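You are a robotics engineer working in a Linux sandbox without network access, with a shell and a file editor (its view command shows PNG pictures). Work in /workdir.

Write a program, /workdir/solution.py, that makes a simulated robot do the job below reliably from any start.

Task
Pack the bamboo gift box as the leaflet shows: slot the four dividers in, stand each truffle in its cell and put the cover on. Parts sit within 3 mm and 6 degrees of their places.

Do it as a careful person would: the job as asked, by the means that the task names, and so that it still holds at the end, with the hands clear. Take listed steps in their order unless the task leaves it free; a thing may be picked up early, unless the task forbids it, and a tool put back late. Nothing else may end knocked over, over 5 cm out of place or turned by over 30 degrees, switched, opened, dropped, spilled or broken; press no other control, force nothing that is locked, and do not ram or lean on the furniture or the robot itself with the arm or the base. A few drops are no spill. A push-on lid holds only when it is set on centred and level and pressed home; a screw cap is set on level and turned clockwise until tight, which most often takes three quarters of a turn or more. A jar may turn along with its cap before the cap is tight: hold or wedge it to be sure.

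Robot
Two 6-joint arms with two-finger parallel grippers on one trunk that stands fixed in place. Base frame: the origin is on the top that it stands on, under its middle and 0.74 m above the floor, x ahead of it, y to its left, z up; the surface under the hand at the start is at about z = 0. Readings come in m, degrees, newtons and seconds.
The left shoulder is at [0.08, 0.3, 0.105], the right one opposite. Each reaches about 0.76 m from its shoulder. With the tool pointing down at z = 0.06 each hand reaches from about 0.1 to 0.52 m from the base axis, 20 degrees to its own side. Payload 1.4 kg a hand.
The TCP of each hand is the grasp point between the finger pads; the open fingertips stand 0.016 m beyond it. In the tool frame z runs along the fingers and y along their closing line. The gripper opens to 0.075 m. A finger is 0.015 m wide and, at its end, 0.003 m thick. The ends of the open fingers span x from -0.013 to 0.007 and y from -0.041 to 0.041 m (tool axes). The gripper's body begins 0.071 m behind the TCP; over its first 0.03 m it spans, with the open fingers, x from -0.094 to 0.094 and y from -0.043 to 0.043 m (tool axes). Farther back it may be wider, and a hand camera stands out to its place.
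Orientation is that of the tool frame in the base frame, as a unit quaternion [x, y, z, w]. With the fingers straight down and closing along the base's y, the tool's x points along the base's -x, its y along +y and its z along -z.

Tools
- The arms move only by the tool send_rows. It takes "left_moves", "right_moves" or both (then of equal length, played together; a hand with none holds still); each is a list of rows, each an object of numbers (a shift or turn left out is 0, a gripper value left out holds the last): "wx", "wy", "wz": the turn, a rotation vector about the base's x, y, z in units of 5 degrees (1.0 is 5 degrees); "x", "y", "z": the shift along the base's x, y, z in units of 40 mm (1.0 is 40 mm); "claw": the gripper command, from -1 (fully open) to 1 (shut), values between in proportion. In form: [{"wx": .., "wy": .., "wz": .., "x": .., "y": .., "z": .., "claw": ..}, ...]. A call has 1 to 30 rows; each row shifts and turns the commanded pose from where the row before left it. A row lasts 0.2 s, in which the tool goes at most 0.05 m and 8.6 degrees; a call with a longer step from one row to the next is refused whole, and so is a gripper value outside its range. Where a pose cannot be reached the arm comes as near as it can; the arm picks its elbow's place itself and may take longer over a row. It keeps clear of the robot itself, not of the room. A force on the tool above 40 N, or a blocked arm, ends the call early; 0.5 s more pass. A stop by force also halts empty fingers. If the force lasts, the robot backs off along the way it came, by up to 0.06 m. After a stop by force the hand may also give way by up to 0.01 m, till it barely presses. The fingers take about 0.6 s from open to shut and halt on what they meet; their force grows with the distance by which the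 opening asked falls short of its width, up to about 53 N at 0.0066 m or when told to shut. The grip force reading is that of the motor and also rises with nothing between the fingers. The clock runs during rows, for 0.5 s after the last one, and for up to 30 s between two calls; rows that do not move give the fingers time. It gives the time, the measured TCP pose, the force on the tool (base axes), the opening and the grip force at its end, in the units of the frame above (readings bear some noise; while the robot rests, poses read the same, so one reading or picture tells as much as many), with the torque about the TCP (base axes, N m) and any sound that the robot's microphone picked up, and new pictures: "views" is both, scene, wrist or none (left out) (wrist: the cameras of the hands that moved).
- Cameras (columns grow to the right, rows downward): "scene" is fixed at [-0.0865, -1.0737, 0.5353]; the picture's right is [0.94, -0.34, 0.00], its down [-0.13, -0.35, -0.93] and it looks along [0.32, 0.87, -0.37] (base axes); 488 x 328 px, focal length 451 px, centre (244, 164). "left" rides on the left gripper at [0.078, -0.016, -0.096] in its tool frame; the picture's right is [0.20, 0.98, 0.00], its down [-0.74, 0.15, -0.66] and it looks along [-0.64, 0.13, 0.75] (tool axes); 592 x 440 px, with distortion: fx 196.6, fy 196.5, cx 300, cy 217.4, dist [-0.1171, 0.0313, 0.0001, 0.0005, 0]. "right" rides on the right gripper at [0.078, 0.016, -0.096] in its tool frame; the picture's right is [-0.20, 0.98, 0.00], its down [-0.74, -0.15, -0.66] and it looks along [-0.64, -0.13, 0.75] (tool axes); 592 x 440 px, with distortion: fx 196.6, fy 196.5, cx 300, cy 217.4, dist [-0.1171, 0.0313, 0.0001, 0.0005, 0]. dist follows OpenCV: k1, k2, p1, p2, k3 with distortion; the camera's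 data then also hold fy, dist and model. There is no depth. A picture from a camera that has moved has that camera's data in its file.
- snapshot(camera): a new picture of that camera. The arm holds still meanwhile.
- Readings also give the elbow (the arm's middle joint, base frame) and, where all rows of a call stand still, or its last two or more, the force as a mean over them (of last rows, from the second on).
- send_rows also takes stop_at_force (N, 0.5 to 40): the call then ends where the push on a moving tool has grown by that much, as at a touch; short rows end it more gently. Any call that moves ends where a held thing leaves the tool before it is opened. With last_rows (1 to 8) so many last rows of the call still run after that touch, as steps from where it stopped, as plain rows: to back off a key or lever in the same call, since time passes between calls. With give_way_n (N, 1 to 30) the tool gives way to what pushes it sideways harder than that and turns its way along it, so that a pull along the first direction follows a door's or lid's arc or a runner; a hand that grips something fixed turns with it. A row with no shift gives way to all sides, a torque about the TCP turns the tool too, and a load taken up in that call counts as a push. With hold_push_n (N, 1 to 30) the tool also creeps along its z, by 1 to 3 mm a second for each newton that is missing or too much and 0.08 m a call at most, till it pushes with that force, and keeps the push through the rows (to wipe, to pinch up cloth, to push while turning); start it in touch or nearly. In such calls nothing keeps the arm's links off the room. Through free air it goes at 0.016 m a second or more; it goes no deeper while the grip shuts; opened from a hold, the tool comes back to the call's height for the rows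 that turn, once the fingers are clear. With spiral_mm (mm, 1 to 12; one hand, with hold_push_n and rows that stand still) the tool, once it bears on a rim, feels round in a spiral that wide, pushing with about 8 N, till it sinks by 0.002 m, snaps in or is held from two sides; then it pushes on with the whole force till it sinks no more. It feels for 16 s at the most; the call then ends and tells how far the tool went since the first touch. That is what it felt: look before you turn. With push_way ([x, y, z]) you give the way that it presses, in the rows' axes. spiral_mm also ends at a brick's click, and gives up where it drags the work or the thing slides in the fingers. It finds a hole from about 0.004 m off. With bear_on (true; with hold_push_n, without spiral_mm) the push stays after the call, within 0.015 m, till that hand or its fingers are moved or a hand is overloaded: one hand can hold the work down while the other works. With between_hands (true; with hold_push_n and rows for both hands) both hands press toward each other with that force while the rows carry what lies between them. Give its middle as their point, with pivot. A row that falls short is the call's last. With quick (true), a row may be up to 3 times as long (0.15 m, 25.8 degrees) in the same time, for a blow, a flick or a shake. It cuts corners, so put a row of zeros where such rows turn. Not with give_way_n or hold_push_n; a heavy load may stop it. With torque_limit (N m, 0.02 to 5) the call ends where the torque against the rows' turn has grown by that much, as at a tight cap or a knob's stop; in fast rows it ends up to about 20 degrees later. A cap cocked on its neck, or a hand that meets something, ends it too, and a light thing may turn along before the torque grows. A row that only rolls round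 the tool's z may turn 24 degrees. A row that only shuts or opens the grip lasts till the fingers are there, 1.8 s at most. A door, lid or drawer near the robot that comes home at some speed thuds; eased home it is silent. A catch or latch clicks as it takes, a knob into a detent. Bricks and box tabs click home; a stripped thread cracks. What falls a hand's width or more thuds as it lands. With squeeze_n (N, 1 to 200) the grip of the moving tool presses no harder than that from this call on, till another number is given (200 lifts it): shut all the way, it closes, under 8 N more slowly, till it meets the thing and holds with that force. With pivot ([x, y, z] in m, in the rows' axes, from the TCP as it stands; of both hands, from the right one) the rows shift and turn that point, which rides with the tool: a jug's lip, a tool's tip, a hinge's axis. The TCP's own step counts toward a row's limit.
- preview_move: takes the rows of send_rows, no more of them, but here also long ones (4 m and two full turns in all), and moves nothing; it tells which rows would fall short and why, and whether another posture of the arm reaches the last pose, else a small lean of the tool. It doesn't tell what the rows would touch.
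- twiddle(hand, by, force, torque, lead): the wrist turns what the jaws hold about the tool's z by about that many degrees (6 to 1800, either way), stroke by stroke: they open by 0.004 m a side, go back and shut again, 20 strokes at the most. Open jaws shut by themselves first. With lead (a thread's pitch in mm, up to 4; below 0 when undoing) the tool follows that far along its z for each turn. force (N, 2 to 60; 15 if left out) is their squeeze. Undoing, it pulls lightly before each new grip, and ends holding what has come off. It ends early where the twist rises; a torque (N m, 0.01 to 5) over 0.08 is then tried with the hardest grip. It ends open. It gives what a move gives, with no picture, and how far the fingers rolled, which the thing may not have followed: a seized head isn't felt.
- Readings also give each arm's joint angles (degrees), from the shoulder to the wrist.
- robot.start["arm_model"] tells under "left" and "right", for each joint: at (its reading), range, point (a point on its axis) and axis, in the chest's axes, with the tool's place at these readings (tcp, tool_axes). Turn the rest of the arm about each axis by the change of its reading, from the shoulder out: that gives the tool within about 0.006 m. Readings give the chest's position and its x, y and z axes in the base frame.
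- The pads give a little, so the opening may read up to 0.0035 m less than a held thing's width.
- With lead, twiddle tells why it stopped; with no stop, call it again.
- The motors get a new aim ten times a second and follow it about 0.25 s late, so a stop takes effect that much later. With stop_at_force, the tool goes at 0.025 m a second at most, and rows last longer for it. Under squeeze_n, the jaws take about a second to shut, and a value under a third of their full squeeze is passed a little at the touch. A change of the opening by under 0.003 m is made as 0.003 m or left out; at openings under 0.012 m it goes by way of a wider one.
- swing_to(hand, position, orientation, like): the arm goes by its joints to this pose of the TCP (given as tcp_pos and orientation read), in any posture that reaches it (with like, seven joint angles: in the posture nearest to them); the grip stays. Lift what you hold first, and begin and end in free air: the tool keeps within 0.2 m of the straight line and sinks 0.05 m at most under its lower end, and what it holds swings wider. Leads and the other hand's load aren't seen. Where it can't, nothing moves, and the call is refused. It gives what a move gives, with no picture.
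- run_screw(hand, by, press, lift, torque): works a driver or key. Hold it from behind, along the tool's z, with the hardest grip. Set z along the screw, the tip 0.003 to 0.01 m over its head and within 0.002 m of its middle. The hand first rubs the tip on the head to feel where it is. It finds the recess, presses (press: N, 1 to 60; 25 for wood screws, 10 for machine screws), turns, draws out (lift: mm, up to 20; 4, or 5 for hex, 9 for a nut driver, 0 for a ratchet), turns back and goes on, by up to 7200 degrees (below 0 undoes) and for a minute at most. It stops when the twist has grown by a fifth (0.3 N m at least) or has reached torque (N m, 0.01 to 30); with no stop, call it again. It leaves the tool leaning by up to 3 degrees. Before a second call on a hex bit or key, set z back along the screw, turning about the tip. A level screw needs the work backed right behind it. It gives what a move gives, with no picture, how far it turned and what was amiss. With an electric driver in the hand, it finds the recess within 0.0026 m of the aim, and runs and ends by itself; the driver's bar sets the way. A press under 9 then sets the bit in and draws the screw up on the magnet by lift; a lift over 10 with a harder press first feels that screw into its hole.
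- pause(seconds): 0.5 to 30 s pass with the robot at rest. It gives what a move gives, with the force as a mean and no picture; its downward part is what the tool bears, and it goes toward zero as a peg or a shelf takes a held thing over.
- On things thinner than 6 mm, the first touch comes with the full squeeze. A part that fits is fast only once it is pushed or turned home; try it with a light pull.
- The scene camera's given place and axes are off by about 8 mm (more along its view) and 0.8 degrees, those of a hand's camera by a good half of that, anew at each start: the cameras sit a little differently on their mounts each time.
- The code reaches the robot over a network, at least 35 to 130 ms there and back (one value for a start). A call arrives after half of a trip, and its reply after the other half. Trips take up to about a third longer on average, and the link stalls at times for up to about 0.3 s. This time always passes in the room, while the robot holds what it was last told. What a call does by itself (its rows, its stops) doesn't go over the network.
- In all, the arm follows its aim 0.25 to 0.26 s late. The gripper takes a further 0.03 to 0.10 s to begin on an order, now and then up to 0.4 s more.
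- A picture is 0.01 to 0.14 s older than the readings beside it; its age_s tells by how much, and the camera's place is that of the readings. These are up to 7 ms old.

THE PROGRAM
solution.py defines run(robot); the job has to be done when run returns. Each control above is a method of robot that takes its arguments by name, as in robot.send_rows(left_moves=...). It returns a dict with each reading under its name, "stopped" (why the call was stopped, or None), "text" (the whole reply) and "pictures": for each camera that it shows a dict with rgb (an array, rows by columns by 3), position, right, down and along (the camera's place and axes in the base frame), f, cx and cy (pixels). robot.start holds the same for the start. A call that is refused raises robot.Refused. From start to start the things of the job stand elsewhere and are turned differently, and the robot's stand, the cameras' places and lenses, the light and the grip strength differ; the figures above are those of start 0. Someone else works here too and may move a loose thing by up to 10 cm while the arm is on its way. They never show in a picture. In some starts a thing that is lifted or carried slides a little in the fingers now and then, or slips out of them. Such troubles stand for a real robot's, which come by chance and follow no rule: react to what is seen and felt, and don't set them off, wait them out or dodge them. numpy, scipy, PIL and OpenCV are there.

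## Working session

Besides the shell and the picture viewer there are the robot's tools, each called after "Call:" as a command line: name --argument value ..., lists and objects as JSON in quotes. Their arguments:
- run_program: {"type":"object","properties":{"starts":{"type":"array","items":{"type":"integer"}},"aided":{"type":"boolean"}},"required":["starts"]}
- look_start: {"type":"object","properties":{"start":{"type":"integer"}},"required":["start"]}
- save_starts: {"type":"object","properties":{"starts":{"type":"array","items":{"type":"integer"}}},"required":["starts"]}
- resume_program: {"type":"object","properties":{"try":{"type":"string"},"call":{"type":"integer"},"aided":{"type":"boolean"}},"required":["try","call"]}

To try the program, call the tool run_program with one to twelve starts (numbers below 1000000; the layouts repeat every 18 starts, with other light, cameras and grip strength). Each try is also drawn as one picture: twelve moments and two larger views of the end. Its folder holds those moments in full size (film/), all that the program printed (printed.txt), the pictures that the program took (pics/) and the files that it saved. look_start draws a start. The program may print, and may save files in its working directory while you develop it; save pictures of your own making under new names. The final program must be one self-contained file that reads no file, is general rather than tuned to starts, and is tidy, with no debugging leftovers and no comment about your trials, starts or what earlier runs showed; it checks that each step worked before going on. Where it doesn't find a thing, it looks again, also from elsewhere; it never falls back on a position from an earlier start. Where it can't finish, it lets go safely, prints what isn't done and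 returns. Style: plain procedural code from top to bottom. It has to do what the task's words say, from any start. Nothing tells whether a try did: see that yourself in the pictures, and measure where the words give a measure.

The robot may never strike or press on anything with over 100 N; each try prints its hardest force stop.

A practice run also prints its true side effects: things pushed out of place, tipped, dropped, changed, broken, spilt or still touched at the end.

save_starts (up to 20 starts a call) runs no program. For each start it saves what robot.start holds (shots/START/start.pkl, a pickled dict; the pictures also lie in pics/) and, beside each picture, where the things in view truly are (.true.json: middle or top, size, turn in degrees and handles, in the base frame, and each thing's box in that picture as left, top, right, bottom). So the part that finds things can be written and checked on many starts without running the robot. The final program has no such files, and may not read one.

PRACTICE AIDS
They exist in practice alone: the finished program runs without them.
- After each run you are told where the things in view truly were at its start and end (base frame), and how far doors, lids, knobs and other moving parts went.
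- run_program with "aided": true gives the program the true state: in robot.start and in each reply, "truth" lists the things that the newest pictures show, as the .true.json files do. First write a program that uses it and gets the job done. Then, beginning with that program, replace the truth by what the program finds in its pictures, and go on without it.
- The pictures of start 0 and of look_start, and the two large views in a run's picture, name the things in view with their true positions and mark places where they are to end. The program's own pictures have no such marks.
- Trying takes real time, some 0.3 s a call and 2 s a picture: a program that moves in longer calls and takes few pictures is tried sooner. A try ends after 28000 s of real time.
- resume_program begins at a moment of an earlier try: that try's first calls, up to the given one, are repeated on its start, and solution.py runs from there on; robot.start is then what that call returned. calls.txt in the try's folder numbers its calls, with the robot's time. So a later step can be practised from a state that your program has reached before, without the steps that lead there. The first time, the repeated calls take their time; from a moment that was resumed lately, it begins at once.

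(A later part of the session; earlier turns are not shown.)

```bash
cd /workdir; grep -vE 'track n|swing|close_in|slot_in|rise ' runs/029_start3/trace.txt | cut -c1-150 | head -230
```

```text
t72.0 c37 grip left 19 -> 19.0 force 0.1
t77.5 c44 grip left 0 -> 2.0 force 52.1
t78.9 c45 lift_strip left x1 to [275.7 200.4  49. ] miss [-0.3  0.5 -0.  -0.2 -0.1  0.1] F[-0.6, -0.9, -2.5] w2.0  
   held_strip pic21 [-0.8 -0.8  0.   0.  -0.   0.4]
t119.2 c89 grip left 15 -> 15.0 force 0.0
t132.6 c97 grip left 19 -> 19.0 force 0.0
t137.9 c104 grip left 0 -> 2.0 force 52.2
t139.3 c105 lift_strip left x1 to [240.6 202.5  50.1] miss [-0.2  0.2  0.3  0.2  0.2 -0.1] F[-2.8, 2.7, -1.6] w2.0  
   held_strip pic36 [-0.3 -0.6  0.   0.   0.   0.3]
t172.0 c141 grip left 15 -> 15.0 force 0.0
t187.6 c149 grip left 19 -> 19.0 force 0.1
t194.2 c158 grip left 0 -> 2.0 force 51.9
t195.5 c159 lift_strip left x1 to [312.8 194.   48.8] miss [-0.2 -0.8 -1.4 -0.4 -0.2 -0. ] F[-0.3, 0.6, -1.6] w2.0  
   held_strip pic48 [-1.3 -0.9  0.   0.  -0.   0.5]
t225.8 c193 grip left 15 -> 15.0 force 0.0
t239.5 c201 grip left 19 -> 19.0 force 0.0
t244.0 c206 grip left 0 -> 2.2 force 52.2
t245.3 c207 lift_strip left x1 to [351.5 185.8  49.3] miss [-0.5  0.6 -1.7 -0.2 -0.1  0. ] F[0.1, -1.1, -1.2] w2.2  
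   held_strip pic62 [-0.5 -0.9  0.   0.   0.   0.5]
t275.4 c240 grip left 15 -> 15.2 force 0.1
   inspect white pic67 [ 420.5 -409.8   14. ] d[-0.5 -0.3  0. ] tilt 0 s1.50
t295.2 c252 grip right 41 -> 41.0 force 0.1
t296.4 c253 pick_truffle right x1 to [ 419.1 -409.4   73.5] miss [-0.1  0.   0.5 -0.   0.1 -0.1] F[3.8, -1.6, 1.3] w41.0  
   see_again white pic68 [ 422.7 -410.1   14. ] d[ 2.2 -0.3 -0. ] tilt 0 s1.33
t300.5 c258 pick_truffle right x4 to [ 421.3 -409.7   61.5] miss [-0.7  0.1 -0.8  0.  -0.3 -0. ] F[5.8, -2.4, 0.2] w41.0  
   see_again white pic69 [ 422.7 -409.3   14. ] d[-0.1  0.8  0. ] tilt 0 s1.35
t303.3 c261 pick_truffle right x2 to [ 421.2 -408.9   26.5] miss [ 0.4  0.  -0.3 -0.1  0.1  0.1] F[3.6, -2.3, 1.3] w41.0  
   see_again white pic70 [ 424.  -408.8   14. ] d[ 1.3  0.6 -0. ] tilt 0 s1.68
t304.5 c263 grip right 31 -> 31.0 force 0.0
t305.5 c264 grip right 24 -> 25.3 force 1.8
t306.2 c265 grip right 30 -> 30.2 force 0.1
t307.3 c266 grip right 24 -> 24.3 force 5.2
t308.9 c267 pick_truffle right x1 to [ 421.6 -409.1   60.4] miss [-0.4  0.8 -2.7  0.1 -0.1 -0.2] F[0.1, 0.7, -2.5] w24.3  
t326.6 c285 set_in_cell right x1 to [310.3 -20.   31.7] miss [-0.1  0.9 -0.1 -0.   0.  -0.1] F[-0.6, -0.1, 0.8] w24.3  
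   dot_off (-1, 0) hang 0.0 pic78 [ 0.7 -1.2] true [-0.  -1.1  1. ] tilt 1
t327.8 c287 grip right 31 -> 31.2 force 0.0
   dot_off (-1, 0) hang 0.0 pic79 [ 1.1 -1.5] true [ 1.  -1.2  0. ] tilt 0
t328.8 c289 grip right 31 -> 31.2 force 0.0
t329.7 c290 grip right 24 -> 24.8 force 3.2
t334.4 c296 set_in_cell right x1 to [308.2 -17.4  30.8] miss [ 0.6  0.6  0.8 -0.1  0.3 -0.1] F[1.7, 1.7, 3.8] w24.8  
   dot_off (-1, 0) hang 0.0 pic82 [-1.   0.9] true [-1.   0.9  0. ] tilt 0
t335.5 c298 grip right 31 -> 30.7 force 0.0
   dot_off (-1, 0) hang 0.0 pic83 [-1.   1.1] true [-1.   0.9  0. ] tilt 0
t337.3 c300 check_cell right x1 to [308.5 -16.9  59.6] miss [-0.3 -0.4 -1.4  0.2  0.1 -0. ] F[1.4, 0.3, -2.5] w30.7  
   see_in_cell white pic84 [308.7 -16.6  22. ] d[-1.   1.2 -0. ] tilt 0 s2.04
   in_cell (-1, 0) pic84 off 1.5 [-0.9  1.2 -0. ] true [-1.   0.9  0. ] tilt 0
   inspect dark pic85 [ 340.7 -380.6   13. ] d[-0.4  1.5  0. ] tilt 89 s1.62
t348.3 c308 grip right 41 -> 40.8 force 0.1
t349.5 c309 pick_truffle right x1 to [ 340.  -401.6   67.7] miss [ 0.2 -0.8  0.5 -0.1 -0.  -0.3] F[3.4, -3.5, -1.1] w40.8  
   see_again dark pic86 [ 340.9 -381.2   13. ] d[ 0.2 -0.6  0. ] tilt 89 s1.58
t350.8 c311 pick_truffle right x1 to [ 340.2 -402.1   55.7] miss [-0.4 -0.5  0.1  0.2  0.   0.1] F[-0.4, 1.6, 1.1] w40.8  
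   see_again dark pic87 [ 340.8 -382.2   13. ] d[-0.1 -1.   0. ] tilt 89 s1.58
t352.8 c314 pick_truffle right x2 to [ 340.1 -403.2   55.7] miss [-0.7 -0.6  0.1  0.  -0.1  0. ] F[1.8, -1.4, 0.1] w40.8  
   see_again dark pic88 [ 340.6 -383.    13. ] d[-0.2 -0.8  0. ] tilt 89 s1.59
t355.6 c317 pick_truffle right x2 to [ 340.5 -387.5   24.8] miss [ 0.7 -0.1 -0.9 -0.2  0.2  0. ] F[1.4, -2.8, 0.0] w40.8  
   see_again dark pic89 [ 340.8 -380.6   13.1] d[0.2 2.3 0.1] tilt 89 s1.56
t356.9 c319 grip right 31 -> 30.7 force 0.0
t358.2 c320 grip right 24 -> 24.5 force 3.6
t359.7 c321 pick_truffle right x1 to [ 338.6 -402.1   55.2] miss [ 0.3  1.4 -2.1 -0.3 -0.   0.2] F[1.2, 0.3, -1.1] w24.5  
t369.4 c326 set_aside right x2 to [196.1 -56.7  55.9] miss [-0.3 -0.3 -0.7 -0.2  0.3 -0.1] F[-2.6, -2.9, -3.2] w24.5  
t371.5 c328 set_aside right x1 to [196.1 -56.7  27.9] miss [-1.6 -0.4 -0.4  0.2 -0.1  0.1] F[0.0, -0.8, 2.0] w24.5  
t372.5 c329 grip right 41 -> 41.5 force 0.0
t374.0 c330 set_aside right x1 to [184.8 -75.9  53.8] miss [ 1.4 -1.6 -0.4  0.3  0.4  0.4] F[0.4, 0.1, -2.9] w41.5  
   inspect dark pic91 [200.2 -58.7  14. ] d[ 0.2 -8.7  0. ] tilt 0 s2.10
t380.4 c337 grip right 41 -> 41.5 force 0.1
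t381.5 c338 pick_truffle right x1 to [199.4 -60.   73.5] miss [ 0.1  0.6  0.6  0.2 -0.  -0.2] F[-1.2, -0.3, 1.9] w41.5  
   see_again dark pic92 [200.4 -58.1  14. ] d[ 0.2  0.6 -0. ] tilt 0 s2.06
t383.0 c340 pick_truffle right x1 to [199.6 -59.4  61.5] miss [ 0.8 -0.3  0.1  0.2  0.1 -0. ] F[0.6, 0.6, 1.9] w41.5  
   see_again dark pic93 [200.2 -58.   14. ] d[-0.2  0.1  0. ] tilt 0 s2.05
t385.0 c342 pick_truffle right x1 to [199.5 -59.3  26.5] miss [ 0.2 -0.6  1.1  0.2  0.2 -0. ] F[0.5, -0.7, 1.2] w41.5  
   see_again dark pic94 [199.9 -57.7  14. ] d[-0.3  0.4  0. ] tilt 0 s1.98
t386.4 c344 grip right 31 -> 31.5 force 0.1
t387.3 c345 grip right 24 -> 24.8 force 2.2
t388.9 c346 pick_truffle right x1 to [199.8 -59.3  62. ] miss [-0.2 -0.1 -0.8 -0.  -0.4  0. ] F[-0.2, 0.4, -2.8] w24.8  
t402.0 c359 set_in_cell right x1 to [311.3 -66.   33. ] miss [-0.4 -0.3  1.2  0.   0.1  0. ] F[2.8, 1.4, 2.8] w24.8  
   dot_off (-1, -1) hang 0.6 pic99 [-3.  -0.1] true [-0.9 -0.1  0. ] tilt 0
t407.6 c367 set_in_cell right x1 to [314.6 -66.6  33. ] miss [-0.1 -1.1  1.3 -0.1 -0.   0. ] F[-0.6, -0.1, 3.1] w24.8  
   dot_off (-1, -1) hang 0.6 pic103 [-0.3  0.4] true [2.2 0.8 0. ] tilt 0
t408.8 c369 grip right 31 -> 30.7 force 0.1
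   dot_off (-1, -1) hang 0.0 pic104 [0.5 0.1] true [2.2 0.8 0. ] tilt 0
t410.6 c371 check_cell right x1 to [314.6 -65.9  60.8] miss [ 0.5  0.4 -1.1  0.  -0.1 -0. ] F[0.5, 0.6, -2.3] w30.7  
   see_in_cell dark pic105 [315.3 -66.8  22. ] d[1.7 0.3 0. ] tilt 0 s1.95
   in_cell (-1, -1) pic105 off 1.8 [1.7 0.3 0. ] true [2.2 0.8 0. ] tilt 0
   inspect pink pic106 [ 291.3 -257.1   20. ] d[-2.1  0.6  0. ] tilt 0 s2.10
   inspect dark pic106 [ 292.2 -314.    20. ] d[-1.4  1.2  0. ] tilt 0 s2.09
t417.7 c379 grip right 41 -> 40.8 force 0.1
t418.8 c380 pick_truffle right x1 to [ 290.7 -314.    79.5] miss [ 0.2 -0.2  1.9  0.2  0.2  0. ] F[-0.2, -1.1, 0.9] w40.8  
   see_again dark pic107 [ 292.7 -313.4   20. ] d[ 0.6  0.6 -0. ] tilt 0 s2.06
t420.3 c382 pick_truffle right x1 to [ 291.2 -313.4   67.5] miss [ 0.2 -0.9 -0.   0.2  0.5  0.1] F[0.3, -1.1, 1.7] w40.8  
   see_again dark pic108 [ 292.7 -313.4   20. ] d[-0.1  0.1  0. ] tilt 0 s2.04
t422.3 c384 pick_truffle right x1 to [ 291.2 -313.4   32.5] miss [ 0.1 -0.9 -0.8  0.1 -0.1  0.2] F[-0.6, -1.1, 2.6] w40.8  
   see_again dark pic109 [ 292.9 -313.4   20. ] d[ 0.3 -0.   0. ] tilt 0 s1.91
t423.6 c386 grip right 31 -> 28.8 force 0.1
t424.3 c387 grip right 24 -> 25.0 force 1.1
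t425.2 c388 grip right 30 -> 30.0 force 0.0
t426.1 c389 grip right 24 -> 24.0 force 5.3
t428.4 c391 pick_truffle right x2 to [ 291.  -312.6   65.7] miss [-1.7 -0.7 -1.   0.  -0.5  0. ] F[0.3, 0.2, -1.7] w24.0  
>>> Starting a step afresh, as the truffle isn't between the fingers
t433.8 c398 grip right 32 -> 32.0 force 0.0
   inspect white pic125 [ 169.7 -296.4   14. ] d[-1.1 -0.   0. ] tilt 0 s1.51
t495.8 c439 grip right 41 -> 41.0 force 0.1
t496.9 c440 pick_truffle right x1 to [ 168.3 -296.    73.5] miss [-0.1 -0.2  3.4 -0.1 -0.5  0.2] F[1.9, -1.2, 1.9] w41.0  
   see_again white pic126 [ 170.2 -296.9   14. ] d[ 0.5 -0.4  0. ] tilt 0 s1.13
t500.1 c444 pick_truffle right x3 to [ 168.8 -296.5   61.5] miss [-0.1  0.5  0.   0.1 -0.1 -0.2] F[0.6, 1.7, 1.8] w41.0  
   see_again white pic127 None
>>> Starting a step afresh, as a white truffle has moved
   inspect pink pic143 [ 291.1 -257.5   20. ] d[ 0.5 -0.5 -0. ] tilt 0 s2.10
   inspect dark pic143 [ 296.8 -312.7   20. ] d[1.5 1.4 0. ] tilt 0 s1.90
t559.9 c484 grip right 41 -> 41.0 force 0.0
t561.0 c485 pick_truffle right x1 to [ 289.6 -257.9   79.5] miss [ 0.3 -0.4 -0.3 -0.1  0.2 -0.2] F[0.2, -0.4, 2.0] w41.0  
   see_again pink pic144 [ 291.6 -256.8   20. ] d[0.5 0.7 0. ] tilt 0 s2.10
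t563.5 c488 pick_truffle right x2 to [ 290.1 -257.2   67.5] miss [-0.6  0.3 -0.3 -0.1 -0.  -0.1] F[-1.3, 0.0, -0.6] w41.0  
   see_again pink pic145 [ 291.5 -256.9   20. ] d[-0.1 -0.   0. ] tilt 0 s2.10
t565.5 c490 pick_truffle right x1 to [ 290.  -257.2   32.5] miss [-0.8 -0.3  0.4 -0.   0.1  0. ] F[-0.3, -0.1, 1.7] w41.0  
   see_again pink pic146 [ 291.6 -256.9   20. ] d[ 0.1 -0.   0. ] tilt 0 s2.05
t567.0 c492 grip right 31 -> 31.0 force 0.1
t568.0 c493 grip right 24 -> 24.8 force 4.5
t569.5 c494 pick_truffle right x1 to [ 288.7 -257.7   66.9] miss [-0.4  0.  -0.9  0.  -0.3 -0.1] F[0.0, 1.3, -2.9] w24.8  
t581.2 c505 set_in_cell right x1 to [361.3 -20.4  32.7] miss [-0.5 -0.4  0.7  0.2 -0.2 -0.1] F[0.9, 1.5, 1.6] w24.8  
   dot_off (0, 0) hang 0.2 pic151 [-0.1 -0.7] true [-0. -1.  1.] tilt 0
t582.5 c507 grip right 31 -> 30.7 force 0.1
   dot_off (0, 0) hang 0.0 pic152 [-0.  -3.1] true [-0.1 -3.   0. ] tilt 0
t583.4 c509 grip right 31 -> 30.7 force 0.1
t584.4 c510 grip right 24 -> 24.5 force 4.6
t588.1 c514 set_in_cell right x1 to [360.5 -19.3  29.4] miss [-1.3 -0.4  0.2  0.2 -0.1  0. ] F[4.3, 3.4, 4.2] w24.5  
   dot_off (0, 0) hang 0.0 pic154 [-1.1 -2.3] true [-1. -2.  0.] tilt 0
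t592.5 c520 set_in_cell right x1 to [360.6 -18.7  29.4] miss [ 0.5  0.2 -0.5  0.1  0.1  0. ] F[3.3, 3.9, 5.6] w24.5  
   dot_off (0, 0) hang 0.0 pic157 [-0.2  0.3] true [0. 1. 0.] tilt 0
t593.7 c522 grip right 31 -> 30.5 force 0.0
   dot_off (0, 0) hang 0.0 pic158 [-0.2  0.2] true [0. 1. 0.] tilt 0
t595.5 c524 check_cell right x1 to [361.4 -17.1  56.6] miss [ 0.1 -0.3 -2.   0.3 -0.3  0.1] F[0.4, 0.4, -1.3] w30.5  
   see_in_cell pink pic159 [361.3 -16.9  22. ] d[ 0.4  0.5 -0. ] tilt 0 s2.04
   in_cell (0, 0) pic159 off 0.7 [ 0.4  0.5 -0. ] true [0. 1. 0.] tilt 0
   inspect dark pic160 [ 481.2 -232.7   14. ] d[2.4 0.6 0. ] tilt 0 s2.02
t609.8 c534 grip right 41 -> 40.5 force 0.0
t611.0 c535 pick_truffle right x1 to [ 481.2 -231.2   73.5] miss [-0.   0.6  2.7 -0.2 -0.2 -0.1] F[1.9, -0.4, 0.9] w40.5  
   see_again dark pic161 [ 481.  -231.4   14. ] d[-0.2  1.3  0. ] tilt 0 s2.06
t613.2 c538 pick_truffle right x2 to [ 481.  -229.9   61.5] miss [-0.3 -0.6  1.1  0.1  0.  -0. ] F[0.3, 0.0, 1.3] w40.5  
   see_again dark pic162 [ 481.2 -231.2   14. ] d[0.2 0.2 0. ] tilt 0 s2.05
t615.1 c540 pick_truffle right x1 to [ 481.2 -229.7   26.5] miss [ 0.  -0.1  1.3 -0.2 -0.  -0. ] F[-1.5, -0.4, 1.4] w40.5  
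   see_again dark pic163 [ 481.5 -231.1   14. ] d[0.3 0.1 0. ] tilt 0 s1.97
t616.2 c542 grip right 31 -> 31.5 force 0.0
t617.1 c543 grip right 24 -> 25.5 force 0.7
t618.0 c544 grip right 30 -> 30.5 force 0.2
t619.0 c545 grip right 24 -> 24.5 force 4.0
t620.5 c546 pick_truffle right x1 to [ 482.4 -229.2   61.9] miss [-1.6  0.5 -3.6 -0.6  0.1  0.3] F[0.8, -0.2, -2.4] w24.5  
t631.9 c556 set_in_cell right x1 to [310.6  30.2  33.1] miss [ 0.3 -0.7  0.6 -0.1  0.   0.1] F[0.8, 0.5, 2.2] w24.5  
   dot_off (-1, 1) hang 0.0 pic168 [ 4.8 -0.7] true [ 2.8 -1.2  0. ] tilt 0
t637.0 c562 set_in_cell right x1 to [305.1  31.4  33.1] miss [ 0.6 -0.3  1.5  0.1  0.  -0.1] F[2.5, 1.7, 1.1] w24.5  
>>> Trying again, as the top of a dark truffle isn't to be seen in its cell
t653.0 c578 set_in_cell right x1 to [310.1  30.3  33.1] miss [ 0.  -0.5  0.2 -0.1 -0.1 -0. ] F[3.5, 2.3, 5.6] w24.5  
   dot_off (-1, 1) hang 0.0 pic176 [ 4.1 -0.4] true [ 1.8 -0.2  0. ] tilt 0
t659.2 c586 set_in_cell right x1 to [304.6  31.8  33.1] miss [-1.2  1.   0.2  0.  -0.1  0.2] F[1.9, -0.7, 0.8] w24.5  
   dot_off (-1, 1) hang 0.0 pic179 [-1.6 -0.9] true [-4.2 -1.1  0. ] tilt 0
t664.2 c592 set_in_cell right x1 to [304.7  32.2  33.1] miss [ 0.3 -0.2  1.7  0.2  0.2  0. ] F[0.7, 2.1, 0.6] w24.5  
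>>> Trying again, as the top of a dark truffle isn't to be seen in its cell
t681.6 c610 set_in_cell right x1 to [310.1  30.8  33.1] miss [-0.7 -0.7  0.4 -0.1  0.1  0. ] F[2.3, 1.6, 0.4] w24.5  
>>> Starting a step afresh, as the top of a dark truffle isn't to be seen in its cell
t689.2 c615 give_back right x2 to [ 481.2 -228.5   51.5] miss [ 0.3 -0.6 -0.6  0.2 -0.2 -0.1] F[1.0, 0.1, 0.5] w24.5  
t690.6 c616 give_back right x1 to [ 481.2 -228.5   34.5] miss [-1.   0.   0.6 -0.  -0.1  0.2] F[-4.4, -1.1, -1.0] w24.5  
t691.7 c617 give_back right x1 to [ 481.2 -228.5   27.5] miss [ 0.2 -1.3  0.7 -0.1 -0.1 -0. ] F[-0.5, -0.5, 2.7] w24.5  
t692.6 c618 grip right 32 -> 32.5 force 0.0
   inspect white pic203 [ 208.4 -142.4   14. ] d[0.9 0.8 0. ] tilt 0 s1.51
t751.4 c657 grip right 41 -> 41.5 force 0.1
t752.5 c658 pick_truffle right x1 to [ 207.4 -143.5   73.5] miss [ 1.  -0.4  0.8  0.1  0.2  0.2] F[0.4, 0.3, 2.4] w41.5  
   see_again white pic204 [ 209.  -142.3   14. ] d[0.6 0.1 0. ] tilt 0 s1.54
t755.7 c662 pick_truffle right x3 to [ 207.9 -143.3   61.5] miss [ 0.7 -0.4 -0.6 -0.1 -0.  -0. ] F[2.6, 2.0, 1.0] w41.5  
   see_again white pic205 [ 209.  -142.3   14. ] d[-0. -0.  0.] tilt 0 s1.41
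t757.6 c664 pick_truffle right x1 to [ 207.9 -143.4   26.5] miss [ 0.2 -0.8  0.2  0.2 -0.3 -0. ] F[0.8, 0.0, 1.3] w41.5  
   see_again white pic206 [ 208.  -142.4   14. ] d[-0.9 -0.1  0. ] tilt 0 s1.55
t758.9 c666 grip right 31 -> 31.5 force 0.0
t759.9 c667 grip right 24 -> 25.0 force 2.9
t761.5 c668 pick_truffle right x1 to [ 206.2 -143.5   61.2] miss [-1.2 -0.4 -0.2 -0.1  0.1  0.3] F[0.0, -0.9, -2.2] w25.0  
t772.5 c679 set_in_cell right x1 to [361.3 -65.1  32.3] miss [-0.1  0.3  0.6 -0.1 -0.  -0.1] F[1.4, 0.7, 4.0] w25.0  
   dot_off (0, -1) hang 0.0 pic211 [ 0.6 -0.3] true [ 0.1 -0.   0. ] tilt 0
t773.7 c681 grip right 31 -> 31.0 force 0.1
   dot_off (0, -1) hang 0.0 pic212 [ 0.6 -0.1] true [ 0.1 -0.   0. ] tilt 0
t775.5 c683 check_cell right x1 to [361.1 -65.1  60.1] miss [-0.9  0.9 -2.2 -0.3 -0.4  0. ] F[-0.9, -0.6, -1.9] w31.0  
   see_in_cell white pic213 [363.  -65.6  22. ] d[ 0.7 -0.2 -0. ] tilt 0 s1.95
   in_cell (0, -1) pic213 off 0.7 [ 0.7 -0.2 -0. ] true [ 0.1 -0.   0. ] tilt 0
   inspect white pic214 [133.8  28.2  14. ] d[-0.6  0.6  0. ] tilt 0 s1.36
   inspect dark pic214 [196.6  33.   14. ] d[ 1.1 -2.3  0. ] tilt 0 s2.04
t789.8 c692 grip left 41 -> 41.3 force 0.1
t790.8 c693 pick_truffle left x1 to [133.4  29.7  73.5] miss [-1.7 -0.8  1.4 -0.3 -0.1  0.1] F[-0.6, 0.0, 1.5] w41.3  
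   see_again white pic215 [134.5  28.3  14. ] d[0.6 0.1 0. ] tilt 0 s1.53
t792.2 c695 pick_truffle left x1 to [134.1  29.8  61.5] miss [-0.3 -0.   0.5  0.1  0.  -0.2] F[0.5, 0.6, 2.5] w41.3  
   see_again white pic216 [133.6  28.3  14. ] d[-0.9 -0.   0. ] tilt 0 s1.51
t794.2 c697 pick_truffle left x1 to [133.2  29.8  26.5] miss [-0.5  0.4 -0.8 -0.   0.   0.1] F[0.7, 0.6, 2.2] w41.3  
   see_again white pic217 [132.9  28.3  14. ] d[-0.6 -0.   0. ] tilt 0 s1.30
t795.6 c699 grip left 31 -> 31.2 force 0.1
t796.5 c700 grip left 24 -> 25.0 force 3.6
t798.1 c701 pick_truffle left x1 to [133.1  30.8  59.3] miss [-0.7 -1.2 -1.4  0.1 -0.2  0.1] F[-0.1, -1.5, -2.7] w25.0  
t812.1 c715 set_in_cell left x1 to [357.5  31.7  31.4] miss [ 1.   1.2  2.5 -0.2  0.2  0. ] F[0.5, -0.1, 2.1] w25.0  
   dot_off (0, 1) hang 2.4 pic223 [ 2.1 -0.6] true [-0.2 -1.   4. ] tilt 1
t817.3 c722 set_in_cell left x1 to [356.   31.2  31.4] miss [-1.2 -1.3 -0.3  0.  -0.2 -0. ] F[5.0, -3.8, 2.4] w25.0  
   dot_off (0, 1) hang 0.0 pic226 [9.  0.3] true [-4.1  1.1  0. ] tilt 0
t833.8 c743 set_in_cell left x1 to [340.1  32.6  31.4] miss [ 1.4  0.5  2.2 -0.3  0.3 -0.4] F[2.6, 0.7, 2.4] w25.0  
   dot_off (0, 1) hang 1.8 pic232 [-8.5  0.6] true [-9.4  0.6  3. ] tilt 2
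t850.1 c763 set_in_cell left x1 to [351.2  33.1  31.4] miss [ 0.1  1.   1.  -0.1  0.2 -0.2] F[0.7, -0.5, 1.9] w25.0  
   dot_off (0, 1) hang 0.3 pic237 [10.   5.2] true [-0.4  0.1  2. ] tilt 3
t855.5 c770 set_in_cell left x1 to [340.8  26.9  31.4] miss [ 1.4  1.3  0.8 -0.1  0.6 -0. ] F[2.6, -1.7, 0.8] w25.0  
   dot_off (0, 1) hang 0.5 pic240 [-8.4 -6. ] true [-9.8 -6.4  2. ] tilt 2
t860.9 c777 set_in_cell left x1 to [351.8  33.2  31.4] miss [-0.4  0.4 -0.1 -0.1  0.  -0. ] F[0.4, -0.4, 2.5] w25.0  
   dot_off (0, 1) hang 0.0 pic243 [10.3  0.9] true [-1.4  0.1  1. ] tilt 2
t877.5 c798 set_in_cell left x1 to [336.7  31.4  31.4] miss [ 1.4  1.4  0.5 -0.3  0.3  0.3] F[5.7, -4.0, 1.6] w25.0  
   dot_off (0, 1) hang 0.0 pic249 [-8.3 -2.5] true [-10.7  -1.1   1. ] tilt 4
t889.6 c814 set_in_cell left x1 to [348.2  34.5  31.4] miss [-0.2 -1.   0.   0.1 -0.2  0.1] F[-3.9, 2.8, 0.6] w25.0  
   dot_off (0, 1) hang 0.0 pic255 [10.2  2.8] true [-2.4  2.3  0. ] tilt 2
t890.8 c816 grip left 31 -> 31.0 force 0.1
   dot_off (0, 1) hang 0.0 pic256 [ 9.6 -1.9] true [-2.4  2.3  0. ] tilt 0
t892.6 c818 check_cell left x1 to [348.6  34.7  58.3] miss [ 0.3 -1.1 -1.2 -0.1 -0.1  0.1] F[-0.9, 0.3, -2.0] w31.0  
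   see_in_cell white pic257 [350.1  36.6  22. ] d[-2.1  1.8  0. ] tilt 0 s1.89
   in_cell (0, 1) pic257 off 2.7 [-1.9  1.9  0. ] true [-2.4  2.3  0. ] tilt 0
   inspect white pic258 [349.9  35.3  22. ] d[-0.2 -1.3  0. ] tilt 0 s2.05
t899.3 c826 grip left 31 -> 31.0 force 0.1
t900.3 c827 pick_truffle left x1 to [348.8  36.4  74.5] miss [-0.7  0.5  0.6 -0.  -0.1 -0.1] F[-0.8, 0.1, 1.9] w31.0  
   see_again white pic259 [349.8  35.1  22. ] d[-0.1 -0.2  0. ] tilt 0 s1.94
t901.7 c829 pick_truffle left x1 to [348.8  36.2  62.5] miss [ 0.6  0.3  1.   0.2  0.  -0.3] F[0.6, 0.1, 1.4] w31.0  
   see_again white pic260 [349.5  34.9  22. ] d[-0.3 -0.3 -0. ] tilt 0 s1.96
t904.4 c832 pick_truffle left x2 to [348.5  35.9  34.5] miss [ 0.  -0.1 -0.4  0.1 -0.  -0.1] F[1.4, -2.0, 1.1] w31.0  
   see_again white pic261 [349.7  35.   22. ] d[0.1 0.1 0. ] tilt 0 s1.58
t905.4 c834 grip left 31 -> 31.0 force 0.1
t906.4 c835 grip left 24 -> 24.5 force 2.6
t907.7 c836 pick_truffle left x1 to [348.8  35.2  62. ] miss [-0.8 -0.9 -3.  -0.  -0.5  0.1] F[0.1, -0.2, -2.2] w24.5  
t917.6 c845 set_in_cell left x1 to [351.2  33.9  31. ] miss [ 0.4  1.3  2.3 -0.2  0.3  0.1] F[-0.4, -0.1, 2.9] w24.5  
   dot_off (0, 1) hang 1.8 pic265 [9.6 0.7] true [0.4 0.1 0. ] tilt 0
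t924.0 c854 set_in_cell left x1 to [340.9  30.7  31. ] miss [ 0.2 -0.2  1.3 -0.1  0.1  0. ] F[4.4, -1.9, 4.0] w24.5  
   dot_off (0, 1) hang 1.1 pic269 [-10.4  -1.7] true [-9.7 -1.2  0. ] tilt 0
t929.4 c860 set_in_cell left x1 to [351.2  33.2  31. ] miss [ 0.8  0.9  1.6 -0.1 -0.  -0. ] F[1.9, -2.2, 4.3] w24.5  
   dot_off (0, 1) hang 0.8 pic271 [ 0.5 -1.2] true [0.4 0.1 0. ] tilt 0
```

```bash
cd /workdir; grep -vE 'track n|swing|close_in|slot_in|rise ' runs/029_start3/trace.txt | cut -c1-130 | sed -n '231,420p' | grep -vE 'pick_truffle .*w4[01]|check_cell|see_in_cell' ; sed -n 384,400p runs/029_start3/calls.txt; ls -laS tmp/*.pkl runs/*/*.pkl | head -30
```

```text
t931.5 c862 grip left 31 -> 31.5 force 0.0
   dot_off (0, 1) hang 0.0 pic272 [ 1.  -0.9] true [0.4 0.1 0. ] tilt 0
   in_cell (0, 1) pic273 off 1.3 [ 1.1 -0.7  0. ] true [0.4 0.1 0. ] tilt 0
   inspect dark pic274 [196.4  32.7  14. ] d[-0.2 -0.4 -0. ] tilt 0 s2.09
t941.4 c872 grip left 41 -> 41.5 force 0.0
   see_again dark pic275 [196.3  32.8  14. ] d[-0.1  0.1  0. ] tilt 0 s2.07
   see_again dark pic276 [196.6  33.4  14. ] d[0.3 0.5 0. ] tilt 0 s2.07
   see_again dark pic277 [197.3  34.5  14. ] d[0.7 1.1 0. ] tilt 0 s1.96
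t947.1 c879 grip left 31 -> 29.5 force 0.1
t948.0 c880 grip left 24 -> 25.5 force 1.3
t949.6 c881 grip left 30 -> 30.5 force 0.0
t950.5 c882 grip left 24 -> 24.5 force 4.7
t952.1 c883 pick_truffle left x1 to [196.   34.9  59.5] miss [-0.4  1.  -2.   0.1 -0.5 -0.2] F[0.4, -0.4, -3.1] w24.5  
t963.1 c896 set_in_cell left x1 to [303.8  33.   31.8] miss [ 0.2 -0.5  0.9  0.   0.2  0.1] F[-0.5, -0.2, 1.1] w24.5  
   dot_off (-1, 1) hang 0.0 pic283 [ 0.7 -0.4] true [ 1.3 -0.6  1. ] tilt 0
t964.2 c898 grip left 31 -> 31.5 force 0.1
   dot_off (-1, 1) hang 0.0 pic284 [ 1.3 -0.7] true [ 1.2 -1.5  0. ] tilt 0
   in_cell (-1, 1) pic285 off 1.9 [ 1.3 -1.4  0. ] true [ 1.2 -1.5  0. ] tilt 0
   inspect dark pic286 [ 298.4 -312.4   20. ] d[ 0.1 -1.3  0. ] tilt 0 s1.90
t978.0 c909 grip right 41 -> 41.0 force 0.2
   see_again dark pic287 [ 298.6 -312.3   20. ] d[0.2 0.1 0. ] tilt 0 s1.80
   see_again dark pic288 [ 298.4 -312.7   20. ] d[-0.3 -0.4  0. ] tilt 0 s1.78
   see_again dark pic289 [ 298.5 -312.4   20. ] d[0.2 0.3 0. ] tilt 0 s1.58
t984.7 c917 grip right 31 -> 31.0 force 0.1
t985.4 c918 grip right 24 -> 24.0 force 0.1
t986.3 c919 grip right 30 -> 30.0 force 0.1
t987.3 c920 grip right 24 -> 24.0 force 0.0
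t988.2 c921 grip right 30 -> 30.0 force 0.0
t989.1 c922 grip right 24 -> 23.0 force 0.0
t989.9 c923 grip right 29 -> 29.0 force 0.0
t990.8 c924 grip right 22 -> 22.0 force 0.1
t991.6 c925 grip right 28 -> 28.0 force 0.2
t992.5 c926 grip right 22 -> 21.0 force 0.0
>>> Starting a step afresh, as the truffle isn't between the fingers
t997.7 c933 grip right 29 -> 29.0 force 0.0
   inspect white pic305 [ 171.1 -296.3   14. ] d[-0.9 -0.4  0. ] tilt 0 s1.52
t1056.3 c976 grip right 41 -> 41.0 force 0.1
   see_again white pic306 [ 171.9 -297.1   14. ] d[ 0.8 -0.8 -0. ] tilt 0 s1.48
   see_again white pic307 [ 171.6 -297.5   14. ] d[-0.3 -0.4  0. ] tilt 0 s1.47
   see_again white pic308 [ 171.6 -297.9   14. ] d[ 0.  -0.3 -0. ] tilt 0 s1.52
t1067.7 c989 grip right 31 -> 31.0 force 0.1
t1068.7 c990 grip right 24 -> 24.8 force 3.8
t1069.8 c991 pick_truffle right x1 to [ 165.  -294.8   60.5] miss [ -1.   -1.5 -12.6   0.   -0.    0. ] F[-0.5, -1.7, -2.4] w24.8 
t1091.1 c1011 set_in_cell right x1 to [401.  -10.6  31.2] miss [-1.2  1.1  0.3 -0.1 -0.4  0. ] F[6.2, 3.2, 4.1] w24.8  
   dot_off (1, 0) hang 0.0 pic313 [ 7.2 -3.7] true [-3.9 -0.1  0. ] tilt 0
t1096.3 c1018 set_in_cell right x1 to [391.9  -8.4  31.2] miss [ 0.8 -0.8  0.4  0.2  0.4 -0.2] F[-5.1, -5.3, -1.4] w24.8  
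   dot_off (1, 0) hang 0.1 pic316 [-8.8  3. ] true [-10.6   4.3   2. ] tilt 1
t1102.5 c1026 set_in_cell right x1 to [402.7 -11.1  31.2] miss [ 1.4 -0.4  1.2  0.3  0.2 -0.2] F[-1.6, -0.6, -0.1] w24.8  
   dot_off (1, 0) hang 1.3 pic319 [1.  0.8] true [-0.8  1.6  3. ] tilt 1
t1103.7 c1028 grip right 31 -> 30.7 force 0.0
   dot_off (1, 0) hang 0.0 pic320 [3.1 3.4] true [3.4 3.4 0. ] tilt 0
   in_cell (1, 0) pic321 off 4.8 [ 3.4  3.4 -0. ] true [3.4 3.4 0. ] tilt 0
   inspect white pic322 [408.1  -6.8  22. ] d[-0.8  0.9 -0. ] tilt 0 s2.07
t1113.3 c1038 grip right 31 -> 30.7 force 0.0
t1118.0 c1043 pick_truffle right x5 to [403.8 -14.3  71.2] miss [-4.7 -2.1 -1.8  0.3 -0.5 -0.2] F[-0.5, -0.8, -1.3] w30.7  
   see_again white pic323 [410.4  -5.1  22. ] d[2.3 1.8 0. ] tilt 0 s1.78
t1123.2 c1049 pick_truffle right x5 to [406.1 -12.5  59.2] miss [-1.5  0.2 -0.7  0.1 -0.2 -0.1] F[-0.8, -1.0, -0.3] w30.7  
   see_again white pic324 [411.2  -4.   22. ] d[ 0.8  1.1 -0. ] tilt 0 s1.60
t1124.5 c1051 pick_truffle right x1 to [406.9 -11.4  59.2] miss [ 0.5  0.2 -0.1 -0.   0.2 -0. ] F[-5.3, -2.8, -0.7] w30.7  
   see_again white pic325 [410.1  -5.3  22. ] d[-1.1 -1.3  0. ] tilt 0 s1.72
t1130.1 c1057 pick_truffle right x5 to [405.9 -12.7  31.2] miss [-1.1 -1.  -0.1 -0.  -0.4  0.1] F[-6.0, -4.8, 0.2] w30.5  
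   see_again white pic326 None
>>> Starting a step afresh, as a white truffle has moved
   inspect white pic342 [409.8  -7.1  22. ] d[ 0.1  0.  -0. ] tilt 0 s2.07
t1190.3 c1097 grip right 31 -> 30.7 force 0.1
t1191.2 c1098 pick_truffle right x1 to [403.8 -13.2  71.2] miss [ 1.5  0.2 -0.9 -0.  -0.2 -0.1] F[-0.1, 0.0, 1.4] w30.7  
   see_again white pic343 [412.3  -4.3  22. ] d[ 2.5  2.9 -0. ] tilt 0 s1.73
t1196.5 c1104 pick_truffle right x5 to [406.2 -10.3  59.2] miss [ 0.5 -0.3 -0.6 -0.  -0.1  0. ] F[2.7, 1.7, -0.4] w30.7  
   see_again white pic344 [410.1  -5.   22. ] d[-2.2 -0.8  0. ] tilt 0 s1.74
t1197.7 c1106 pick_truffle right x1 to [404.  -11.1  59.2] miss [-0.5  0.4 -0.5  0.1 -0.2  0. ] F[4.3, 3.4, 0.1] w30.7  
   see_again white pic345 [409.7  -5.6  22. ] d[-0.4 -0.5  0. ] tilt 0 s1.75
t1203.3 c1112 pick_truffle right x5 to [403.6 -11.6  31.2] miss [-1.8  0.  -0.1 -0.  -0.   0.1] F[-1.1, -0.3, -0.6] w30.7  
   see_again white pic346 None
>>> Starting a step afresh, as a white truffle has moved
   inspect white pic362 [409.7  -6.6  22. ] d[1.2 0.7 0. ] tilt 0 s2.05
t1262.4 c1152 grip right 31 -> 30.7 force 0.0
t1264.3 c1154 pick_truffle right x2 to [405.5 -14.   71.2] miss [-0.9  0.5 -1.6 -0.  -0.  -0.3] F[-1.1, 0.0, -2.0] w30.7  
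   see_again white pic363 [412.   -4.6  22. ] d[2.3 2.  0. ] tilt 0 s1.73
t1269.5 c1160 pick_truffle right x5 to [407.7 -12.   59.2] miss [ 0.3  1.1  0.  -0.  -0.   0.1] F[-3.2, -1.7, 0.1] w30.7  
   see_again white pic364 [411.9  -4.   22. ] d[-0.1  0.6  0. ] tilt 0 s1.72
t1275.2 c1166 pick_truffle right x5 to [407.6 -11.4  31.2] miss [-2.  -0.6  0.2  0.3 -0.4 -0.3] F[-1.1, -1.0, 1.3] w30.5  
   see_again white pic365 None
>>> Starting a step afresh, as a white truffle has moved
   inspect white pic381 None
   inspect dark pic381 [ 483.2 -230.2   14. ] d[-0.2  0.8  0. ] tilt 0 s2.04
>>> Starting a step afresh, as a white truffle isn't where it was
   inspect white pic397 [410.2  -6.8  22. ] d[ 1.2  0.9 -0. ] tilt 0 s2.06
t1390.8 c1240 grip right 31 -> 30.7 force 0.0
t1391.7 c1241 pick_truffle right x1 to [405.9 -14.2  71.2] miss [ 1.1  1.8  1.3 -0.1  0.5 -0.1] F[-0.6, 0.2, 1.5] w30.7  
   see_again white pic398 [412.2  -5.4  22. ] d[2.  1.4 0. ] tilt 0 s1.75
t1393.2 c1243 pick_truffle right x1 to [407.9 -12.8  59.2] miss [ 0.4  0.6  0.1  0.1  0.1 -0.1] F[-2.0, -1.8, 1.3] w30.7  
   see_again white pic399 [412.7  -2.6  22. ] d[0.5 2.8 0. ] tilt 0 s1.53
t1395.3 c1246 pick_truffle right x2 to [408.5 -10.   59.2] miss [ 0.9  0.3  0.1 -0.   0.3  0.2] F[-1.1, -1.0, 0.1] w30.7  
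   see_again white pic400 [411.7  -4.   22. ] d[-1.  -1.5  0. ] tilt 0 s1.73
t1397.6 c1249 pick_truffle right x2 to [407.4 -11.5  59.2] miss [-0.3  0.9 -1.4  0.  -0.   0. ] F[-2.3, -1.2, -2.7] w30.7  
   see_again white pic401 [413.2  -2.7  22. ] d[1.5 1.3 0. ] tilt 0 s1.64
t1403.2 c1255 pick_truffle right x5 to [408.9 -10.1  31.2] miss [-1.8 -1.6  0.2  0.4 -0.5 -0.2] F[-6.3, -4.7, -1.0] w30.5  
   see_again white pic402 [413.   -3.   21.7] d[-0.2 -0.3 -0.3] tilt 0 s0.83
>>> Starting a step afresh, as a white truffle has moved
   inspect white pic418 [412.7  -6.3  22. ] d[-0.6  0.9  0. ] tilt 0 s2.04
t1463.5 c1295 grip right 31 -> 30.7 force 0.1
t1464.5 c1296 pick_truffle right x1 to [408.4 -13.7  71.2] miss [ 1.7  0.5  0.4 -0.  -0.   0.1] F[0.6, -0.8, 2.3] w30.7  
   see_again white pic419 [414.2  -4.8  22. ] d[1.5 1.5 0. ] tilt 0 s1.74
t1469.8 c1302 pick_truffle right x5 to [409.9 -12.2  59.2] miss [-0.4  0.7 -0.6  0.   0.1 -0. ] F[1.2, 1.4, -1.7] w30.7  
   see_again white pic420 [415.7  -2.3  22. ] d[1.5 2.5 0. ] tilt 0 s1.69
t1475.5 c1308 pick_truffle right x5 to [411.4  -9.7  31.2] miss [-2.3 -1.3  0.3  0.4 -0.4 -0.2] F[-0.2, 0.8, 1.4] w30.5  
   see_again white pic421 None
>>> Starting a step afresh, as a white truffle has moved
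   inspect white pic437 None
   inspect white pic438 [414.2  -5.7  22. ] d[0.3 0.4 0. ] tilt 0 s2.05
t1540.3 c1350 grip right 31 -> 30.7 force 0.1
t1541.3 c1351 pick_truffle right x1 to [410.  -13.1  71.2] miss [ 1.9 -0.   0.2 -0.2  0.1  0.2] F[0.0, -0.3, 2.0] w30.7  
   see_again white pic439 [416.2  -3.9  22. ] d[1.9 1.8 0. ] tilt 0 s1.75
t1543.8 c1354 pick_truffle right x2 to [411.9 -11.3  59.2] miss [ 0.7  0.4 -0.6 -0.1  0.3  0. ] F[1.0, -0.4, 1.2] w30.7  
   see_again white pic440 [416.2  -2.7  22. ] d[0.1 1.2 0. ] tilt 0 s1.72
t1549.4 c1360 pick_truffle right x5 to [412.  -10.1  31.2] miss [-1.8 -1.3 -1.1  0.2 -0.3 -0.1] F[-2.5, -0.7, -2.8] w30.5  
   see_again white pic441 None
>>> Starting a step afresh, as a white truffle has moved
   inspect white pic457 None
>>> Starting a step afresh, as a white truffle isn't where it was
   inspect white pic473 None
   inspect dark pic473 [ 483.4 -230.3   14. ] d[-0.4  0.9  0. ] tilt 0 s2.04
>>> Starting a step afresh, as a white truffle isn't where it was
   inspect dark pic489 [ 483.6 -230.8   14. ] d[-0.   0.8 -0. ] tilt 0 s2.03
t1733.3 c1470 grip right 41 -> 40.8 force 0.0
   see_again dark pic490 [ 483.1 -230.    14. ] d[-0.4  0.7  0. ] tilt 0 s2.01
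   see_again dark pic491 [ 483.2 -229.9   14. ] d[0.  0.1 0. ] tilt 0 s2.01
   see_again dark pic492 [ 483.7 -230.4   14. ] d[ 0.6 -0.5 -0. ] tilt 0 s1.95
t1742.0 c1480 grip right 31 -> 30.7 force 0.0
t1743.7 c1481 grip right 24 -> 24.3 force 3.5
t1745.2 c1482 pick_truffle right x1 to [ 483.  -237.5   61.4] miss [ 0.6 -2.   0.1 -0.1  0.1  0.1] F[-1.4, 0.2, -2.8] w24.5  
t1767.7 c1505 set_in_cell right x1 to [413.4 -58.9  30.8] miss [-0.5 -0.3  1.8 -0.1 -0.4  0.2] F[0.6, 0.2, 5.8] w24.3  
   dot_off (1, -1) hang 1.3 pic499 [-1.8 -0.3] true [-2.3 -0.4  0. ] tilt 0
t1774.5 c1513 set_in_cell right x1 to [414.5 -58.2  30.8] miss [ 0.1 -0.1  1.7 -0.  -0.1  0. ] F[1.0, 1.3, 4.5] w24.3  
   dot_off (1, -1) hang 1.2 pic501 [0.2 0.6] true [-0.3  0.5  0. ] tilt 0
t1775.6 c1515 grip right 31 -> 31.2 force 0.0
   dot_off (1, -1) hang 0.0 pic502 [0.9 0.2] true [-0.3  0.5  0. ] tilt 0
   in_cell (1, -1) pic503 off 0.3 [-0.2  0.2 -0. ] true [-0.3  0.5  0. ] tilt 0
   inspect white pic504 None
   inspect white pic505 [415.2  -5.6  22. ] d[-1.9  0.5 -0. ] tilt 0 s2.05
t1802.6 c1529 grip right 31 -> 31.2 force 0.0
t1803.5 c1530 pick_truffle right x1 to [410.9 -13.   71.2] miss [-0.5  1.1 -0.4 -0.3 -0.1 -0.2] F[0.0, -0.2, 2.1] w31.2  
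   see_again white pic506 [418.2  -2.8  22. ] d[2.9 2.7 0. ] tilt 0 s1.70
t1805.0 c1532 pick_truffle right x1 to [413.9 -10.2  59.2] miss [ 0.5  0.6 -0.1 -0.1  0.4 -0.2] F[-0.9, 1.3, 1.3] w31.2  
   see_again white pic507 [418.2  -3.1  22. ] d[ 0.  -0.3 -0. ] tilt 0 s1.67
t1806.9 c1534 pick_truffle right x1 to [413.9 -10.6  31.2] miss [ 1.6 -3.4  2.7  0.8  0.   0. ] F[-4.6, -3.5, 11.9] w31.0  
   see_again white pic508 [416.7  -3.7  21.4] d[-1.5 -0.6 -0.6] tilt 0 s1.00
>>> Starting a step afresh, as a white truffle has moved
   inspect white pic524 [415.4  -5.7  22. ] d[ 0.8  0.9 -0. ] tilt 0 s2.05
t1868.3 c1574 grip right 31 -> 31.2 force 0.0
t1869.3 c1575 pick_truffle right x1 to [411.1 -13.1  71.2] miss [-0.   1.6 -1.6 -0.1 -0.1  0. ] F[-3.7, -2.7, -0.6] w31.2  
   see_again white pic525 [417.5  -3.3  22. ] d[2.1 2.4 0. ] tilt 0 s1.70
t1872.6 c1579 pick_truffle right x3 to [413.3 -10.7  59.2] miss [ 0.1 -0.7 -0.3 -0.1  0.   0.2] F[3.3, 2.1, 0.1] w31.2  
   see_again white pic526 [417.1  -1.3  22. ] d[-0.5  2.  -0. ] tilt 0 s1.67
t1875.5 c1582 pick_truffle right x2 to [412.8  -8.7  31.2] miss [ 0.8 -1.6  3.1  0.4 -0.1 -0.5] F[-2.9, -3.6, 12.7] w31.0  
   see_again white pic527 [415.7  -4.2  21.8] d[-1.3 -2.9 -0.2] tilt 0 s1.01
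>>> Starting a step afresh, as a white truffle has moved
   inspect white pic543 [415.5  -5.7  22. ] d[0.2 1.1 0. ] tilt 0 s2.04
t1936.5 c1622 grip right 31 -> 31.2 force 0.2
t1940.2 c1626 pick_truffle right x4 to [411.2 -13.1  71.2] miss [ 2.5  1.5 -0.3 -0.1  0.4  0.1] F[2.2, 1.8, -1.0] w31.2  
   see_again white pic544 [417.6  -4.3  22. ] d[ 2.1  1.5 -0. ] tilt 0 s1.74
t1942.7 c1629 pick_truffle right x2 to [413.3 -11.7  59.2] miss [ 0.8 -0.2 -0.6 -0.1  0.1  0.2] F[0.8, -0.5, -0.5] w31.2  
   see_again white pic545 [418.2  -2.   22. ] d[0.7 2.3 0. ] tilt 0 s1.63
t1944.5 c1631 pick_truffle right x1 to [414.   -9.4  31.2] miss [ 1.4 -2.6  3.5  0.7 -0.5 -0.2] F[-3.9, -3.4, 11.7] w31.0  
   see_again white pic546 [413.   -7.9  22. ] d[-5.3 -5.9 -0. ] tilt 0 s1.14
t1949.8 c1637 pick_truffle right x5 to [408.7 -15.3  31.2] miss [ 6.6 -0.2 -0.5  0.2  1.5  0.3] F[-0.6, -1.0, 12.1] w31.0  
   see_again white pic547 None
>>> Starting a step afresh, as a white truffle has moved
   inspect white pic563 None
   inspect white pic564 [415.6  -5.2  22. ] d[0.  0.4 0. ] tilt 0 s2.03
384 422.3 s send_rows
385 422.3 s snapshot
386 423.6 s send_rows
387 424.3 s send_rows
388 425.2 s send_rows
389 426.1 s send_rows
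390 427.3 s send_rows
391 428.4 s send_rows
392 429.2 s send_rows
393 429.9 s send_rows
394 430.7 s send_rows
395 431.4 s send_rows
396 432.1 s send_rows
397 432.9 s send_rows
398 433.8 s send_rows
399 435.0 s send_rows
400 437.5 s send_rows
-rw-r--r-- 1 agent agent 36668469 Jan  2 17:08 runs/005_start12/log.pkl
-rw-r--r-- 1 agent agent 36668466 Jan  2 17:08 runs/005_start3/log.pkl
-rw-r--r-- 1 agent agent 36668349 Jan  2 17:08 runs/005_start6/log.pkl
-rw-r--r-- 1 agent agent 28855442 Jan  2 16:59 runs/004_start4/log.pkl
-rw-r--r-- 1 agent agent 27123579 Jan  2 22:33 runs/024_start7/log.pkl
-rw-r--r-- 1 agent agent 26570528 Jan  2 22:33 runs/024_start7/calls.pkl
-rw-r--r-- 1 agent agent 21026689 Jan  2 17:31 runs/009_start3/calls.pkl
-rw-r--r-- 1 agent agent 18859241 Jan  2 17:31 runs/009_start3/log.pkl
-rw-r--r-- 1 agent agent 17104618 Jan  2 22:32 runs/024_start0/calls.pkl
-rw-r--r-- 1 agent agent 16615388 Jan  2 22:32 runs/024_start0/log.pkl
-rw-r--r-- 1 agent agent 15495147 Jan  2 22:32 runs/024_start1/calls.pkl
-rw-r--r-- 1 agent agent 14864425 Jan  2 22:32 runs/024_start1/log.pkl
-rw-r--r-- 1 agent agent 12278523 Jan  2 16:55 runs/003_start4/log.pkl
-rw-r--r-- 1 agent agent   657252 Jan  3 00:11 tmp/sj.pkl
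-rw-r--r-- 1 agent agent   252873 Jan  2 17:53 runs/011_start2/d.pkl
-rw-r--r-- 1 agent agent    94277 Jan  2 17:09 tmp/obs.pkl
-rw-r--r-- 1 agent agent    62239 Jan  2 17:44 runs/010_start23/d.pkl
-rw-r--r-- 1 agent agent     5792 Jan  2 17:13 tmp/c4.pkl
-rw-r--r-- 1 agent agent     1984 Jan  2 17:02 tmp/fb.pkl
-rw-r--r-- 1 agent agent        5 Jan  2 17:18 runs/006_start3/log.pkl
-rw-r--r-- 1 agent agent        5 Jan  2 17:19 runs/007_start3/log.pkl
```

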